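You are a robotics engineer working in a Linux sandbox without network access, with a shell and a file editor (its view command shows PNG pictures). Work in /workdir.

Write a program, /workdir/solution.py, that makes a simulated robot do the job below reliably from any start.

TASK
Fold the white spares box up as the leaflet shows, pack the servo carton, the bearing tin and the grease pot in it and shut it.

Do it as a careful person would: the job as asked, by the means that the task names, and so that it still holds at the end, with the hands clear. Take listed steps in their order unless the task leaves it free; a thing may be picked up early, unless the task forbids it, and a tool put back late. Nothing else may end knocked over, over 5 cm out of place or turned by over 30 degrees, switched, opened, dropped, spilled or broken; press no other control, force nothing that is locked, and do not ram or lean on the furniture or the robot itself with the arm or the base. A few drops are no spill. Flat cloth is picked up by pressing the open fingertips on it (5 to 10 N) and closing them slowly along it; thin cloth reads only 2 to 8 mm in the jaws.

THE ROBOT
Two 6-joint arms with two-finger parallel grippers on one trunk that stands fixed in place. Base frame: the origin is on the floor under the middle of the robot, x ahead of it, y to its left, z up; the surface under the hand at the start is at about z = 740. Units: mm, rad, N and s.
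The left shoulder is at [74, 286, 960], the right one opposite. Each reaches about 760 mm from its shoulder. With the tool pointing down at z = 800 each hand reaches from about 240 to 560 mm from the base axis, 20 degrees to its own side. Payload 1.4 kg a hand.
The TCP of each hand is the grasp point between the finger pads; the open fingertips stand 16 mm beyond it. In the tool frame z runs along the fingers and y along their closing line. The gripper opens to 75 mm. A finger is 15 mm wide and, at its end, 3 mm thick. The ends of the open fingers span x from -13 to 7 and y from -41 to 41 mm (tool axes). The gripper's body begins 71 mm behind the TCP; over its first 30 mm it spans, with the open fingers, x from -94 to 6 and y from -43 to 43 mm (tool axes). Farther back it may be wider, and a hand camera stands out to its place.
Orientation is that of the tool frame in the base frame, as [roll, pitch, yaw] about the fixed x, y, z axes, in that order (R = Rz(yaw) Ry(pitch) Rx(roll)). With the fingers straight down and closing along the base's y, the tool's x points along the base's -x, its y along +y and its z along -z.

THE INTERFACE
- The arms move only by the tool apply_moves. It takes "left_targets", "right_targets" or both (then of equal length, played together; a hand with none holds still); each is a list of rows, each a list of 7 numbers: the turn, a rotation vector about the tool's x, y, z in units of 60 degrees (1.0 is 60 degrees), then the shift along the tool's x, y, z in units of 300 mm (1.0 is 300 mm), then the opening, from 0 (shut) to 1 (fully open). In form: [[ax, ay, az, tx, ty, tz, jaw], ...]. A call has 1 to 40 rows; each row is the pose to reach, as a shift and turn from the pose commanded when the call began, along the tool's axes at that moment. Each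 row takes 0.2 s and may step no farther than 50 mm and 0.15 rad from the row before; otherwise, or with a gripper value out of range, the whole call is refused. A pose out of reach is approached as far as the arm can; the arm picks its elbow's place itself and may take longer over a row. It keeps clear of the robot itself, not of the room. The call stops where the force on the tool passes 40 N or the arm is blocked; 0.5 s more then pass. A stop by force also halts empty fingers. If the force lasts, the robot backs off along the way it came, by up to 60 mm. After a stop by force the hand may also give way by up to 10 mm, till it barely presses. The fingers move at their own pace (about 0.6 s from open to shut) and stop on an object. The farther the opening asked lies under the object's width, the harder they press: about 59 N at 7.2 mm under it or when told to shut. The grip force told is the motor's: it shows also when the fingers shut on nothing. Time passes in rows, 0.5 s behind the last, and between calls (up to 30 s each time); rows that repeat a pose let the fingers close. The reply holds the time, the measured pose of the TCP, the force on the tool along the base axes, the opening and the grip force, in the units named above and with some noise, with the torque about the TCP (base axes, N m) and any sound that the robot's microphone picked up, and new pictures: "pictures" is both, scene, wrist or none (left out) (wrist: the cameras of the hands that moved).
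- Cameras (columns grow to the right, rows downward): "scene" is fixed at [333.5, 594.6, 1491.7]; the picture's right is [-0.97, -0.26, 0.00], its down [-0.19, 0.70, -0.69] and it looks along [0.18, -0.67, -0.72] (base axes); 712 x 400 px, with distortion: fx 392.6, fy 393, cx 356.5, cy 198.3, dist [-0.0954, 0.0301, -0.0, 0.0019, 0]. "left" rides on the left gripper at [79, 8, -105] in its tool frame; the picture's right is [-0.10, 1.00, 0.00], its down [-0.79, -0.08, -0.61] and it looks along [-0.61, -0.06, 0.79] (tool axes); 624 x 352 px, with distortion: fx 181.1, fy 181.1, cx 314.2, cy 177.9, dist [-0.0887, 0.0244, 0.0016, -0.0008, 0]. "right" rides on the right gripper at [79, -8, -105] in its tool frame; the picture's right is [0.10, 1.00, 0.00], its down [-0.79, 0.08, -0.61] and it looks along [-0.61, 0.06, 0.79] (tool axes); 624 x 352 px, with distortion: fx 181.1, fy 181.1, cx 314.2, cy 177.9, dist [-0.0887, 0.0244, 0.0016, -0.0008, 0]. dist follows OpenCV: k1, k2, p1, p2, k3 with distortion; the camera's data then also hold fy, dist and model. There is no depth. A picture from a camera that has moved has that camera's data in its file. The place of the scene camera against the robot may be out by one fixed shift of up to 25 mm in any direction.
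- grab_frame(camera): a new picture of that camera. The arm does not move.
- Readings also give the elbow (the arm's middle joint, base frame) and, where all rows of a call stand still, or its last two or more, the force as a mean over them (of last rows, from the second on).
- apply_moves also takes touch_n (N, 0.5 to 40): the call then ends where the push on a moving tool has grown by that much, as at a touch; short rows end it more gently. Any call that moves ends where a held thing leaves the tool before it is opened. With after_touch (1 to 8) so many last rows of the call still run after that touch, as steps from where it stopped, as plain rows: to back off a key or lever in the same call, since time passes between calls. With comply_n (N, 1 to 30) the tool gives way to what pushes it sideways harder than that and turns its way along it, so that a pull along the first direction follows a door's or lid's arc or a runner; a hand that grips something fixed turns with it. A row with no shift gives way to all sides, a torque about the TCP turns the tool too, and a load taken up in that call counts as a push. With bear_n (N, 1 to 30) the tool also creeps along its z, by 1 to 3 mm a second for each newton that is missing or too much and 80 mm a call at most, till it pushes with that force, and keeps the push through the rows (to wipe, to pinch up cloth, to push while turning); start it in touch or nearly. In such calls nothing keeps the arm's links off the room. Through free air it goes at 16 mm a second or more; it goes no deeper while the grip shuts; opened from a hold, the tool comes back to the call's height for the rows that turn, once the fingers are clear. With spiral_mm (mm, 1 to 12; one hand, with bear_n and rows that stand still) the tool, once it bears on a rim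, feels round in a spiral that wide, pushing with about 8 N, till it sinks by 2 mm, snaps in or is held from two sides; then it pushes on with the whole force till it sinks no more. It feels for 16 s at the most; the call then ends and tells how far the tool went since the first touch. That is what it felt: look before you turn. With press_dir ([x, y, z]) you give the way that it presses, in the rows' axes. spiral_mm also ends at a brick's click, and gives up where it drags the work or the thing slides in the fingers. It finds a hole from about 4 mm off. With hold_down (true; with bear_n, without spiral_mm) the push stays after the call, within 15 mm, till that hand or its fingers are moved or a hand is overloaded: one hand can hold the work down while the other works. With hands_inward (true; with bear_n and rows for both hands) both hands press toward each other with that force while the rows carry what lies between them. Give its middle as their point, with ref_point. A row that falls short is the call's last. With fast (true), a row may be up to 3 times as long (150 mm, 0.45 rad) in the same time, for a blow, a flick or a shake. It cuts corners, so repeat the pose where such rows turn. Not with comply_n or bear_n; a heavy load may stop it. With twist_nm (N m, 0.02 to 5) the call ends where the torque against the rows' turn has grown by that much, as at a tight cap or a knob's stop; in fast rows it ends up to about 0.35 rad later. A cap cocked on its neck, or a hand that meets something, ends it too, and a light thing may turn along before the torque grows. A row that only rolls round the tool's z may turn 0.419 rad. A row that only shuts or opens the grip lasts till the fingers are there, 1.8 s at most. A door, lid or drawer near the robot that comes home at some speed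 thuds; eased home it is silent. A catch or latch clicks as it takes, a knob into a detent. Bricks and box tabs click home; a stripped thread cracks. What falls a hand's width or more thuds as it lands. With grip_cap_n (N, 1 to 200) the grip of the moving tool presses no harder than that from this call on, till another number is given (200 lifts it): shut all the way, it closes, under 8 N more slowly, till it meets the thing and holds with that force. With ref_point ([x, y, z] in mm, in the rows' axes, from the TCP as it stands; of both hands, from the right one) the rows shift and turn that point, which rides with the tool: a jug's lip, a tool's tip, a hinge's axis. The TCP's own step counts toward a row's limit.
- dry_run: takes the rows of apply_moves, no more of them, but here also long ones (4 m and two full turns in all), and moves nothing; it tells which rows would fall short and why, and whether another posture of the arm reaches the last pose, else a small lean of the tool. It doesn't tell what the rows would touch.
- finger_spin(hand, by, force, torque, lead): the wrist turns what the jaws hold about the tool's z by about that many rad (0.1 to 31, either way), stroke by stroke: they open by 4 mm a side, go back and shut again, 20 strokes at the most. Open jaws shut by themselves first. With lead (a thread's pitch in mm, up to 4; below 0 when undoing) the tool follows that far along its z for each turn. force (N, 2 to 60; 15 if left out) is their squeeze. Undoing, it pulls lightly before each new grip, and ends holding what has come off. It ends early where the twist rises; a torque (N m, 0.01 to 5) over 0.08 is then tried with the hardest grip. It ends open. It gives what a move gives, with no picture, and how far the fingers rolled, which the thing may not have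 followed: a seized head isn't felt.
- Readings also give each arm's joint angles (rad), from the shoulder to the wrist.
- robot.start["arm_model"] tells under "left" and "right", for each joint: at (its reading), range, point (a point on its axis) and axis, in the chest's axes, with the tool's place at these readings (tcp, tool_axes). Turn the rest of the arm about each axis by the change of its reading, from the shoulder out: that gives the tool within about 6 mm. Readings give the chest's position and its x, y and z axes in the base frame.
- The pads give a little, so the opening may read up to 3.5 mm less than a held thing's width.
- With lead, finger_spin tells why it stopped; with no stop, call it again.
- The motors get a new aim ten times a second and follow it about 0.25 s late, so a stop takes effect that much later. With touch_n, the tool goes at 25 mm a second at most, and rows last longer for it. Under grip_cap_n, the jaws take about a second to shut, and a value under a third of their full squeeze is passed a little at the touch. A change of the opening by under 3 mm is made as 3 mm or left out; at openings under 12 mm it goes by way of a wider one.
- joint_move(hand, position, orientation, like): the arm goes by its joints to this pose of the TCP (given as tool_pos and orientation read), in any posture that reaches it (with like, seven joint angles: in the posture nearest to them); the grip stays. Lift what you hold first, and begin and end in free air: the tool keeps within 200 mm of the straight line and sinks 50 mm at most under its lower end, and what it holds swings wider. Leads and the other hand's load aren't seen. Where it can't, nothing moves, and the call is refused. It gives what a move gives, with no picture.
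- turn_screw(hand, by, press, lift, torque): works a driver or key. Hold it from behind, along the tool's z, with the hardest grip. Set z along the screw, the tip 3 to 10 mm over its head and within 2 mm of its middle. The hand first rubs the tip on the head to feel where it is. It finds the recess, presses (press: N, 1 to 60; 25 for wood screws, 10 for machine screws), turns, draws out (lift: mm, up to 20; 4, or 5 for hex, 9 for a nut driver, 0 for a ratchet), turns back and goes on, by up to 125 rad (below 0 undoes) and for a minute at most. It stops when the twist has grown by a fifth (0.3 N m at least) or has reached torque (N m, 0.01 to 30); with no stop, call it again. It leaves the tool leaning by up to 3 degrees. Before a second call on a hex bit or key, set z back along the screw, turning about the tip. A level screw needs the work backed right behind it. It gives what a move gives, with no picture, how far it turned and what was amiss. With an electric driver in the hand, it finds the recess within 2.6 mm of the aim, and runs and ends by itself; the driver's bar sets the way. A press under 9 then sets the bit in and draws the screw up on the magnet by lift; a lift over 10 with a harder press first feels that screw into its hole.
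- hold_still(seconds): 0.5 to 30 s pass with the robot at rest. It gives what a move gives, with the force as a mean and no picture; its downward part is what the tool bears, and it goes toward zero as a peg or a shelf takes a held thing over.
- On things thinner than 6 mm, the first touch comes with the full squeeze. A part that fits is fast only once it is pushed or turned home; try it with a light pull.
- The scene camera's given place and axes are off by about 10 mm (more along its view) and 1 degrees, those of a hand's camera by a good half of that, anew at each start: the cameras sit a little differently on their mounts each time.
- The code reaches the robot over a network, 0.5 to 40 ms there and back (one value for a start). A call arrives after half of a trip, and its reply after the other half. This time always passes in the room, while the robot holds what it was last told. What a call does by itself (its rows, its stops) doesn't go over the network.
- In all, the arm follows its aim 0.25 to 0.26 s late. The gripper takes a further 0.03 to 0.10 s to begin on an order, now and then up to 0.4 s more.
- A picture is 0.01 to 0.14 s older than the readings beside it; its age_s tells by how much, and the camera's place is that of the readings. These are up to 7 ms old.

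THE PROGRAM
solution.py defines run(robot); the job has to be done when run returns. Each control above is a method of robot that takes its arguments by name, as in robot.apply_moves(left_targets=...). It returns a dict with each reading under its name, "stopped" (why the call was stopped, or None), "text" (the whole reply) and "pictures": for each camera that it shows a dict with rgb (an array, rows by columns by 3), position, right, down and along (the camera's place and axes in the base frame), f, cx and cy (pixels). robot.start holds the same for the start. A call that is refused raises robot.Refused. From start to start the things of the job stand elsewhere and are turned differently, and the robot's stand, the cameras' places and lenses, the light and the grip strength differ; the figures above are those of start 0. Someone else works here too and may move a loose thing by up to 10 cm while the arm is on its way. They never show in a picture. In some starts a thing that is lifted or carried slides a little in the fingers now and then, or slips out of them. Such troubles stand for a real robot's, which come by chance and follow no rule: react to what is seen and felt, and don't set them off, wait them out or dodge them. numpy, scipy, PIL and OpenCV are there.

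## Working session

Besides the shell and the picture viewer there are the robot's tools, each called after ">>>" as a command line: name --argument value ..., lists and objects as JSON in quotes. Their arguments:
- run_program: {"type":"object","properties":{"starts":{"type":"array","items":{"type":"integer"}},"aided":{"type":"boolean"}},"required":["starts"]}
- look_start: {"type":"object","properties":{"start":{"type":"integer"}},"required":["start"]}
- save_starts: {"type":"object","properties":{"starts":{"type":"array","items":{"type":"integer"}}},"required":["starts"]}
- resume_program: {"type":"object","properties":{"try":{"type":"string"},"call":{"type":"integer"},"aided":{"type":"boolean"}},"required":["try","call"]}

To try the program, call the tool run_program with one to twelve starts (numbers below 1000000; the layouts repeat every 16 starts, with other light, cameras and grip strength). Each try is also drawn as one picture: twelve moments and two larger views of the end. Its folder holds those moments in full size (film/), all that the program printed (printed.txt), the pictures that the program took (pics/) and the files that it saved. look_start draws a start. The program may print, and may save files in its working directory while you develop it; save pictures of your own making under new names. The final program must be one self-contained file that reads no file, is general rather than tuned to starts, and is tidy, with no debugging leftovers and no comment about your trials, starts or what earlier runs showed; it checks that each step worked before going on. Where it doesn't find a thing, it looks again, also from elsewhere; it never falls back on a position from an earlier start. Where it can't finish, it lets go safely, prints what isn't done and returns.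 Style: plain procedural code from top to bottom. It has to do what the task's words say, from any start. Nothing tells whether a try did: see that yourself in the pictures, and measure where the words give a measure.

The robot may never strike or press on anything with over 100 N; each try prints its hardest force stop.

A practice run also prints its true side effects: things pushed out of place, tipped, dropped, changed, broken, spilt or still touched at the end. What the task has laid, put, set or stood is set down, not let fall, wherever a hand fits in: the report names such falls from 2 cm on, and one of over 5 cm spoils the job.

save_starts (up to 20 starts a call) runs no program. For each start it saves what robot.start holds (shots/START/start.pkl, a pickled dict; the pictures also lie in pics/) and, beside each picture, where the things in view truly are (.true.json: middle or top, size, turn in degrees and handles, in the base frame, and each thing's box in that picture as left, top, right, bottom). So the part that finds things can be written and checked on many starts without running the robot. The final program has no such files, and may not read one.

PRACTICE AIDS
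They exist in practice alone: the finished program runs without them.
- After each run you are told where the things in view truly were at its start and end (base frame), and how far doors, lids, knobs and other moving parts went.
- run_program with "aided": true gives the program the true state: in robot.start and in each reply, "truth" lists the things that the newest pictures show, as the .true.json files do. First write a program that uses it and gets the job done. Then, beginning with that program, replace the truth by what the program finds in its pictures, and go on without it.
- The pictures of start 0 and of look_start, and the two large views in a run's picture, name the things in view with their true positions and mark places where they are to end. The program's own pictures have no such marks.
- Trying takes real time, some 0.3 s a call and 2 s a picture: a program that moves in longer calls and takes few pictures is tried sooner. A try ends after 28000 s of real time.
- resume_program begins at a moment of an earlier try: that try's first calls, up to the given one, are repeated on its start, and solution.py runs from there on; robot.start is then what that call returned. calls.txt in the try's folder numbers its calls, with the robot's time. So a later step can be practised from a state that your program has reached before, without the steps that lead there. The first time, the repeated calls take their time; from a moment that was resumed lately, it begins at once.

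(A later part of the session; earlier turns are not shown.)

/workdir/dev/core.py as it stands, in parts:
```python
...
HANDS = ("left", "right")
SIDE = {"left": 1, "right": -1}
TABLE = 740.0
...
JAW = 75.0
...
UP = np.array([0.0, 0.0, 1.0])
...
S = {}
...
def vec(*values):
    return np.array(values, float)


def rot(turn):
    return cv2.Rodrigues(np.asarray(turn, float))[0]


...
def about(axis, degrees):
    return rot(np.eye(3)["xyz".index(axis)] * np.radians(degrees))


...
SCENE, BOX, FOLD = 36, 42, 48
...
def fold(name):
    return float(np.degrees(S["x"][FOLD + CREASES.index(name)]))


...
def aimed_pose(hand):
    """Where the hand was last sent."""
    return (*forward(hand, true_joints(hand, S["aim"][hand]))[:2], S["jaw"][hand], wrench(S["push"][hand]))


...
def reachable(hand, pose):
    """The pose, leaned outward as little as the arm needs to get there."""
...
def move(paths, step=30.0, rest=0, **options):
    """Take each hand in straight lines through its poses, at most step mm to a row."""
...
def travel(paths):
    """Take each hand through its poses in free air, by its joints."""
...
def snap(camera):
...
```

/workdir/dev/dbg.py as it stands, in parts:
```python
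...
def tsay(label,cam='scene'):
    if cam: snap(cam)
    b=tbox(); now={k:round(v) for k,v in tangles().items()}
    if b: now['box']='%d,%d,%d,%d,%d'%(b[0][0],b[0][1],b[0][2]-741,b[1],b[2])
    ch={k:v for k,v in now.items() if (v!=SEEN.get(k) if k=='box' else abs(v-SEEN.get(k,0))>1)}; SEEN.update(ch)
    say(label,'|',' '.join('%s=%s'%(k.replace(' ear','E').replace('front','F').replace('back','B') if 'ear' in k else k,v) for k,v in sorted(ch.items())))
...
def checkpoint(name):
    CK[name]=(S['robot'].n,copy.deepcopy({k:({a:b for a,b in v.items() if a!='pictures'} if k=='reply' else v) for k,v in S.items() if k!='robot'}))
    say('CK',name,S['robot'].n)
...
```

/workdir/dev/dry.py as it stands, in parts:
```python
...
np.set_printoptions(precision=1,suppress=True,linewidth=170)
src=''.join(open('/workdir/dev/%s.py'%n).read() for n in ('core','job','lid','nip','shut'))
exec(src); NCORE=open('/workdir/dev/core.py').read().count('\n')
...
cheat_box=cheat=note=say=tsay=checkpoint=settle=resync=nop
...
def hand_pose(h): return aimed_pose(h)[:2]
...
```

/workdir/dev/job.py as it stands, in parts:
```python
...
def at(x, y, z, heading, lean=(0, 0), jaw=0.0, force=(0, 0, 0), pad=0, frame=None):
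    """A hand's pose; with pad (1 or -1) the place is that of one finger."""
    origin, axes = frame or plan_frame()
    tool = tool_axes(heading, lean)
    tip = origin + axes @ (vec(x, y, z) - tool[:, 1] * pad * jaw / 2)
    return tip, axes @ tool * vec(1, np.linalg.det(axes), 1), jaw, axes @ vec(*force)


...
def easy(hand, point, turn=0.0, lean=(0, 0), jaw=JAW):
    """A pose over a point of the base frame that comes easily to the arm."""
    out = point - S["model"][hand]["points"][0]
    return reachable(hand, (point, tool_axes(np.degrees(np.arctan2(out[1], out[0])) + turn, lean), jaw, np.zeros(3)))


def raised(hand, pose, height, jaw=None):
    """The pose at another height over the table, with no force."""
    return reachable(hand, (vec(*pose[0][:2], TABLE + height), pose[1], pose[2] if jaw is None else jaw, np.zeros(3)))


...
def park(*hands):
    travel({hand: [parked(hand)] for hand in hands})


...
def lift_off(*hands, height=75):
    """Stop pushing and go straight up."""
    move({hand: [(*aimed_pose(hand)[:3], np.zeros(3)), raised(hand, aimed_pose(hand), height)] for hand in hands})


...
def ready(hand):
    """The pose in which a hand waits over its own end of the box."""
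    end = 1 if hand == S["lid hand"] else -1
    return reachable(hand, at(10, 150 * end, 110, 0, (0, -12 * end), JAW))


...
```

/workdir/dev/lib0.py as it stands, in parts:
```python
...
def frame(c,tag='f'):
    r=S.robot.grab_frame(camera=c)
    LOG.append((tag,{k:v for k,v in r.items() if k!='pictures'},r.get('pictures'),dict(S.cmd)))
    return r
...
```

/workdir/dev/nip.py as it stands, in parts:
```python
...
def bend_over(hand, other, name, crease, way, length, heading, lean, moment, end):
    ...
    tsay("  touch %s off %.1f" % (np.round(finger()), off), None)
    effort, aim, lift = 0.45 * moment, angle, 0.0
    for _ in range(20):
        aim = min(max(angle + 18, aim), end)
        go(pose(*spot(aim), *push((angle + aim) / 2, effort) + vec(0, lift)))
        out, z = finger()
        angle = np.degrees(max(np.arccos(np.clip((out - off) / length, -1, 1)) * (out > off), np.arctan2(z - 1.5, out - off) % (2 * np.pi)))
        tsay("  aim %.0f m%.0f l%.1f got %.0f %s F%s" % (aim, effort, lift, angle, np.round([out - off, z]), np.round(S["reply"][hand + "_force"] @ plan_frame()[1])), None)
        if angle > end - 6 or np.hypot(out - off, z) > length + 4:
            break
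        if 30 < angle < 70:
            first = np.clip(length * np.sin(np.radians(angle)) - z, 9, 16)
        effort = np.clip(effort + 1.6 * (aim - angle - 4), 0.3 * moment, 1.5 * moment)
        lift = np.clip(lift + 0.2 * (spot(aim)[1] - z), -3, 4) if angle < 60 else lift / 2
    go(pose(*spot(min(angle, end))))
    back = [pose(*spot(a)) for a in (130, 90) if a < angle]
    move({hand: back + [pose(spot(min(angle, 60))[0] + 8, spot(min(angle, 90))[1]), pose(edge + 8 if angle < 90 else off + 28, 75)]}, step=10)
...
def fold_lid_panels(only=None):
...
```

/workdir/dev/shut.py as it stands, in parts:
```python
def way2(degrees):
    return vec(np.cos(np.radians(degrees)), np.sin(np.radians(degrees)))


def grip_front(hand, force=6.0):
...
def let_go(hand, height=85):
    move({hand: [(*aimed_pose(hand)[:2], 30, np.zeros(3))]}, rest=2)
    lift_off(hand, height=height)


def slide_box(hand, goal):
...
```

```bash
cd /workdir
cat > dev/wing.py <<'E'


def lid_frame(back, lid):
    """Origin on the lid's crease; axes across the lid, along it and out of its inner face."""
    return vec(0, *(vec(74.1, 1.5) + 51 * way2(back))), about("x", back + lid)


def boxed(tip, tool, jaw, force=(0, 0, 0)):
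    """A pose given in the box's own frame."""
    origin, axes = vec(*S["x"][BOX:BOX + 2], TABLE), rot(UP * S["x"][BOX + 5])
    return origin + axes @ tip, axes @ tool, jaw, axes @ vec(*force)


def unboxed(point):
    return (point - vec(*S["x"][BOX:BOX + 2], TABLE)) @ rot(UP * S["x"][BOX + 5])


def wing_tool(side, degrees):
    """In the lid's frame: fingers toward the crease, their bulk along a wing that stands at an angle."""
    out = vec(side * way2(degrees)[0], 0, way2(degrees)[1])
    return np.array([-out, np.cross(vec(0, -1, 0), -out), vec(0, -1, 0)]).T


def twist_wings(end=80):
    origin, axes = lid_frame(fold("back"), fold("lid"))

    def pose(hand, degrees, jaw, along=100.0, least=12):
        side = SIDE[hand]
        out = -wing_tool(side, degrees)[:, 0]
        return boxed(origin + axes @ (vec(87.2 * side, along, 0) + 24 * out), axes @ wing_tool(side, max(degrees, least)), jaw)

    def both(*steps):
        return {hand: [pose(hand, *step) for step in steps] for hand in HANDS}

    travel(both((0, 40, 170)))
    move(both((0, 40, 135), (0, 40)), step=20)
    tsay("astride", None)
    move(both((5, 0)), rest=3, grip_cap_n=25)
    tsay("pinched %s" % [S["reply"][h + "_opening"] for h in HANDS], None)
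    move(both(*[(a, 0) for a in np.linspace(20, end, 4)]), step=8, rest=2)
    tsay("twisted", None)
    move(both((end - 18, 0), (40, 0)), step=8)
    move(both((40, 14)), rest=2, grip_cap_n=200)
    move(both((40, 14, 160)), step=20)
    tsay("wings", None)


def paddle(hand, back, lid, wing=94.0, push=0.0, force=(0, 0), out=0.0, up=0.0):
    """The back of the closed fingers flat against a wing."""
    side, (origin, axes) = SIDE[hand], lid_frame(back, lid)
    cross = back + lid - min(back + lid, np.interp(back + lid, (80, 110), (80, 92)))
    tool = about("x", -cross) @ wing_tool(side, 90)
    tool = tool @ about("x", 6 * side * np.sign(tool[0, 1]))
    turn = about("y", -side * (wing - 90))
    middle = vec(side * 87.2, 108, 0) + turn @ vec(side * 5.0, 0, 28)
    tip = middle - turn @ tool @ vec(-4, 0, -14) + vec(side * out, up, 0)
    return boxed(origin + axes @ tip, axes @ turn @ tool, 0.0, (-side * push, *force))


def squeeze_shut():
    back, lid = fold("back"), fold("lid")
    out = 41.3 * np.cos(np.radians(min(fold("wing+"), fold("wing-"))))

    def both(*a, **k):
        return {hand: [paddle(hand, *a, **k)] for hand in HANDS}

    def show(label):
        tsay("  %s %s" % (label, " ".join("%s/%s" % (np.round(unboxed(hand_pose(h)[0]) - unboxed(aimed_pose(h)[0])).astype(int), np.round(S["reply"][h + "_force"] @ rot(UP * S["x"][BOX + 5])).astype(int)) for h in HANDS)), None)

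    move(both(back, lid, out=out + 14, up=60))
    move(both(back, lid, out=out + 14))
    move(both(back, lid, out=out + 2, push=3), step=6, rest=1)
    show("touch")
    for share in (0.7, 0.35, 0):
        move(both(back, lid, out=out * share, push=9.5), step=5, rest=1)
        show("in")
    snap("scene"), snap("left")
    checkpoint("squeezed")
    squeeze2()


def squeeze2():
    def both(*a, **k):
        return {hand: [paddle(hand, *a, **k)] for hand in HANDS}

    def show(label):
        tsay("  %s %s" % (label, " ".join("%s/%s" % (np.round(unboxed(hand_pose(h)[0]) - unboxed(aimed_pose(h)[0])).astype(int), np.round(S["reply"][h + "_force"] @ rot(UP * S["x"][BOX + 5])).astype(int)) for h in HANDS)), None)

    for back, lid, forward, down in ((56, 27, 0.8, 2), (68, 31, 0.9, 2), (80, 36, 1, 2), (89, 40, 1, 1.8), (90, 50, 0.7, 1.8), (90, 60, 0.5, 2), (90, 68, 0.3, 2.5)):
        move(both(back, lid, push=9.5, force=(-forward, -down)), step=8, rest=1)
        show("%d,%d" % (back, lid))
        if back in (68, 89) or lid == 68:
            snap("scene"), snap("left")
    checkpoint("down")
    move(both(90, 68, push=0), step=8)
    move({hand: [paddle(hand, 90, 68, out=25), raised(hand, paddle(hand, 90, 68, out=25), 130)] for hand in HANDS}, step=10)
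    tsay("released")
    park("right")
    checkpoint("released")
    press_lid()


def press_lid():
    def pose(z, down=0.0):
        return reachable("left", at(25, -42, z, -90, (0, -5), 0, (0, 0, -down)))

    travel({"left": [pose(165)]})
    move({"left": [pose(110), pose(90, 2), pose(70, 4), pose(52, 6), pose(50, 10)]}, step=10, rest=2)
    tsay("pressed", None)
    lift_off("left", height=150)
    tsay("free")
    S["reply"] = S["robot"].hold_still(seconds=20)
    snap("left")
    tsay("later")


def see():
    for camera in ("scene",) + HANDS:
        snap(camera), cheat_box()


def pre_close():
    hand, other = S["lid hand"], S["front hand"]
    S["tag"] = "pre"
    grip_front(other)
    slide_box(other, vec(385, -30 * S["mirror"], np.radians(0 if S["mirror"] > 0 else 180)))
    snap("scene"), cheat_box()

    def pose(y, z, forward=0.0, up=0.0, lean=45):
        return reachable(hand, at(0, y, z, 0, (0, -lean), 0, (0, -forward, up)))

    def cradle(total, back=None, share=1.0, out=0.0, width=26):
        back = min(total, 91) if back is None else back
        elevation = np.clip(total - 45, 42, 112)
        corner = vec(74.1, 1.5) + 51 * way2(back) + 137.5 * way2(total) + 2 * way2(total - 45)
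        q, p = width * way2(total - elevation)
        y, z = corner + (q * way2(total + 90) - p * way2(total)) / 2 + out * way2(elevation)
        force = (np.interp(total, (50, 90, 105, 118), (0.3, 1.6, 2.2, 0)) * way2(total + 90) - np.interp(total, (100, 118), (1.5, 0)) * way2(total)
                 + np.interp(total, (100, 112, 140), (0, 4.5, 2.5)) * vec(-0.1, -1))
        return reachable(hand, at(0, y, z, 0, (0, elevation - 90), width, (0, *(share * force))))

    travel({hand: [pose(300, 80)]})
    move({hand: [pose(295, 6), pose(250, 6)]}, step=15)
    move({hand: [pose(74 + 160 * c + 3 * s, 160 * s - max(45 - a, 0) * 0.7, 1.4 * s, 1.4 * c) for a in (20, 40, 60, 80) for c, s in [way2(a)]]}, step=20)
    tip, tool, jaw, force = cradle(86, 79, width=42)
    move({hand: [(tip + 13 * UP, tool, jaw, force), cradle(100, 88, width=34), cradle(112)]}, step=12, rest=1)
    let_go(other, 30)
    move({other: [reachable(other, at(0, -76, 74, 0, (0, 14), 30)), reachable(other, at(0, -190, 100, 0, (0, 35), JAW))]})
    move({hand: [cradle(125), cradle(137)]}, step=12, rest=10)
    tsay("bent", None)
    move({hand: [cradle(125, None, 0.7), cradle(112, 80, 0.3), cradle(95, 66, 0.2), cradle(80, 55, 0), cradle(66, 44, 0, 6, 40), cradle(66, 44, 0, 50, 50)]}, step=12)
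    park(hand)
    see()
    tsay("rest", None)
    checkpoint("bent")
    turn_box()


def turn_box():
    other = S["front hand"]
    S["tag"] = "turn"
    grip_front(other)
    slide_box(other, vec(400, 0, np.pi / 2))
    let_go(other, 110)
    S["mirror"] = 1
    travel({hand: [easy(hand, vec(400, 200 * SIDE[hand], TABLE + 170))] for hand in HANDS})
    see()
    tsay("turned", None)
    checkpoint("turned")
    wings()


def wings():
    S["tag"] = "twist"
    twist_wings()
    see()
    checkpoint("twisted")
    S["tag"] = "squeeze"
    squeeze_shut()


def from_flat():
    park(S["lid hand"])
    travel({S["front hand"]: [ready(S["front hand"])]})
    snap("scene"), cheat_box()
    fold_lid_panels("flap")
    pre_close()
E
sed -i "s/('core','job','lid','nip','shut')/('core','job','lid','nip','shut','wing')/" dev/dry.py
sed -i 's/        if angle > end - 6 or np.hypot(out - off, z) > length + 4:/        if angle > end - 6 or np.hypot(out - off, z) > length + 4:\n            S["robot"].hold_still(seconds=20)/' dev/nip.py
python dev/dry.py 'setf(side=90,front_ear=90,back_ear=92,front=90,top=83,inner=96,back=7,wing=0,flap=98)
def see():
    setf(back=44,lid=24)
    if S["tag"]=="twist": setf(wing=40)
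pre_close()' 384 -108 -2 1
```

```text
TROUBLE the left hand does not reach [226. 111. 935.] [('pre_close', 880), ('turn_box', 894), ('wings', 899), ('twist_wings', 759), ('travel', -340), ('joints_for', -436)]
pre          33s arms=20(fback/wrist) joint=6(l4@pre_close:873) far=-477(lj5) r:front=-10(finger@grip_front:645<pre_close:849) r:top=-11(finger@grip_front:645<pre_close:849) r:inner=-11(finger@grip_front:644<pre_close:849) l:lid=-3(tip@pre_close:868) l:flap=-13(finger@pre_close:868)
turn         16s joint=7(r4@lift_off:64<let_go:650) far=-494(rj5) r:front=-10(finger@grip_front:645<turn_box:886) r:top=-11(finger@grip_front:645<turn_box:886) r:inner=-11(finger@grip_front:645<turn_box:886) r:front ear+=4(finger@slide_box:656<turn_box:887) r:side+=-8(finger@slide_box:656<turn_box:887) r:flap=5(j5@slide_box:656<turn_box:887)
```

```bash
cd /workdir && python dev/dry.py '
print(S["model"]["left"]["range"].T)
for x0 in (400,440):
  S["x"][[BOX,BOX+1,BOX+5]]=x0,0,np.pi/2
  origin,axes=lid_frame(44,24)
  for al in (100,160):
    for dg in (0,15,30,45,80):
      out=-wing_tool(1,dg)[:,0]
      p=boxed(origin+axes@(vec(87.2,al,0)+24*out),axes@wing_tool(1,dg),0)
      q,m=motor_joints("left",p[0],p[1],home_joints("left",p[0])); print(x0,al,dg,p[0],np.round(q,2).tolist(),round(m))
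' 400 0 90 1
```

```text
[[-2.5 -1.4  0.1 -1.4  0.1 -2. ]
 [ 2.9  2.   3.   1.4  3.   2. ]]
400 100 0 [251.8 111.2 869.6] [0.85, -0.32, 2.54, 0.66, 1.86, 1.97] 64
400 100 15 [257.5 110.4 872. ] [0.81, -0.27, 2.48, 0.66, 1.85, 1.97] 17
400 100 30 [262.9 108.  874.1] [0.78, -0.21, 2.41, 0.66, 1.84, 1.79] 0
400 100 45 [267.5 104.2 876. ] [0.78, -0.15, 2.34, 0.67, 1.84, 1.52] 0
400 100 80 [273.7  91.4 878.5] [0.83, -0.01, 2.18, 0.7, 1.85, 0.96] 0
400 160 0 [229.3 111.2 925.3] [0.94, -0.45, 2.38, 0.97, 1.88, 1.97] 78
400 160 15 [235.  110.4 927.6] [0.89, -0.39, 2.33, 0.96, 1.87, 1.97] 31
400 160 30 [240.4 108.  929.8] [0.86, -0.33, 2.27, 0.95, 1.86, 1.87] 0
400 160 45 [245.  104.2 931.6] [0.85, -0.27, 2.2, 0.95, 1.86, 1.59] 0
400 160 80 [251.2  91.4 934.1] [0.89, -0.11, 2.05, 0.96, 1.87, 1.03] 0
440 100 0 [291.8 111.2 869.6] [0.72, -0.2, 2.46, 0.59, 1.82, 1.97] 44
440 100 15 [297.5 110.4 872. ] [0.69, -0.15, 2.39, 0.6, 1.81, 1.96] 0
440 100 30 [302.9 108.  874.1] [0.67, -0.1, 2.32, 0.61, 1.81, 1.68] 0
440 100 45 [307.5 104.2 876. ] [0.67, -0.04, 2.24, 0.63, 1.81, 1.42] 0
440 100 80 [313.7  91.4 878.5] [0.73, 0.09, 2.08, 0.68, 1.82, 0.87] 0
440 160 0 [269.3 111.2 925.3] [0.79, -0.34, 2.32, 0.88, 1.84, 1.97] 55
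440 160 15 [275.  110.4 927.6] [0.75, -0.29, 2.26, 0.88, 1.83, 1.97] 8
440 160 30 [280.4 108.  929.8] [0.73, -0.23, 2.19, 0.88, 1.82, 1.74] 0
440 160 45 [285.  104.2 931.6] [0.73, -0.16, 2.12, 0.89, 1.82, 1.47] 0
440 160 80 [291.2  91.4 934.1] [0.78, -0.02, 1.96, 0.92, 1.84, 0.92] 0
```

```bash
cd /workdir && ls && wc -l dev/*.py
```

```text
dev
mk.sh
o.sh
pics
rs.py
runs
shots
solution.py
start0
     7 dev/cam.py
   703 dev/core.py
    67 dev/dbg.py
    83 dev/dry.py
    17 dev/e1.py
    29 dev/e2.py
    32 dev/fitarm.py
    45 dev/fitguard.py
    42 dev/flat.py
    17 dev/gaps.py
   380 dev/job.py
    27 dev/kin.py
    65 dev/lib0.py
    95 dev/lid.py
    13 dev/mv.py
   156 dev/nip.py
    20 dev/pair.py
    93 dev/shut.py
    15 dev/tops.py
    56 dev/view.py
   187 dev/wing.py
    72 dev/x0.py
    34 dev/x1.py
    14 dev/x10.py
    37 dev/x2.py
    24 dev/x3.py
    32 dev/x4.py
     8 dev/x5.py
    31 dev/x6.py
    34 dev/x7.py
    23 dev/x8.py
    18 dev/x9.py
  2476 total
```

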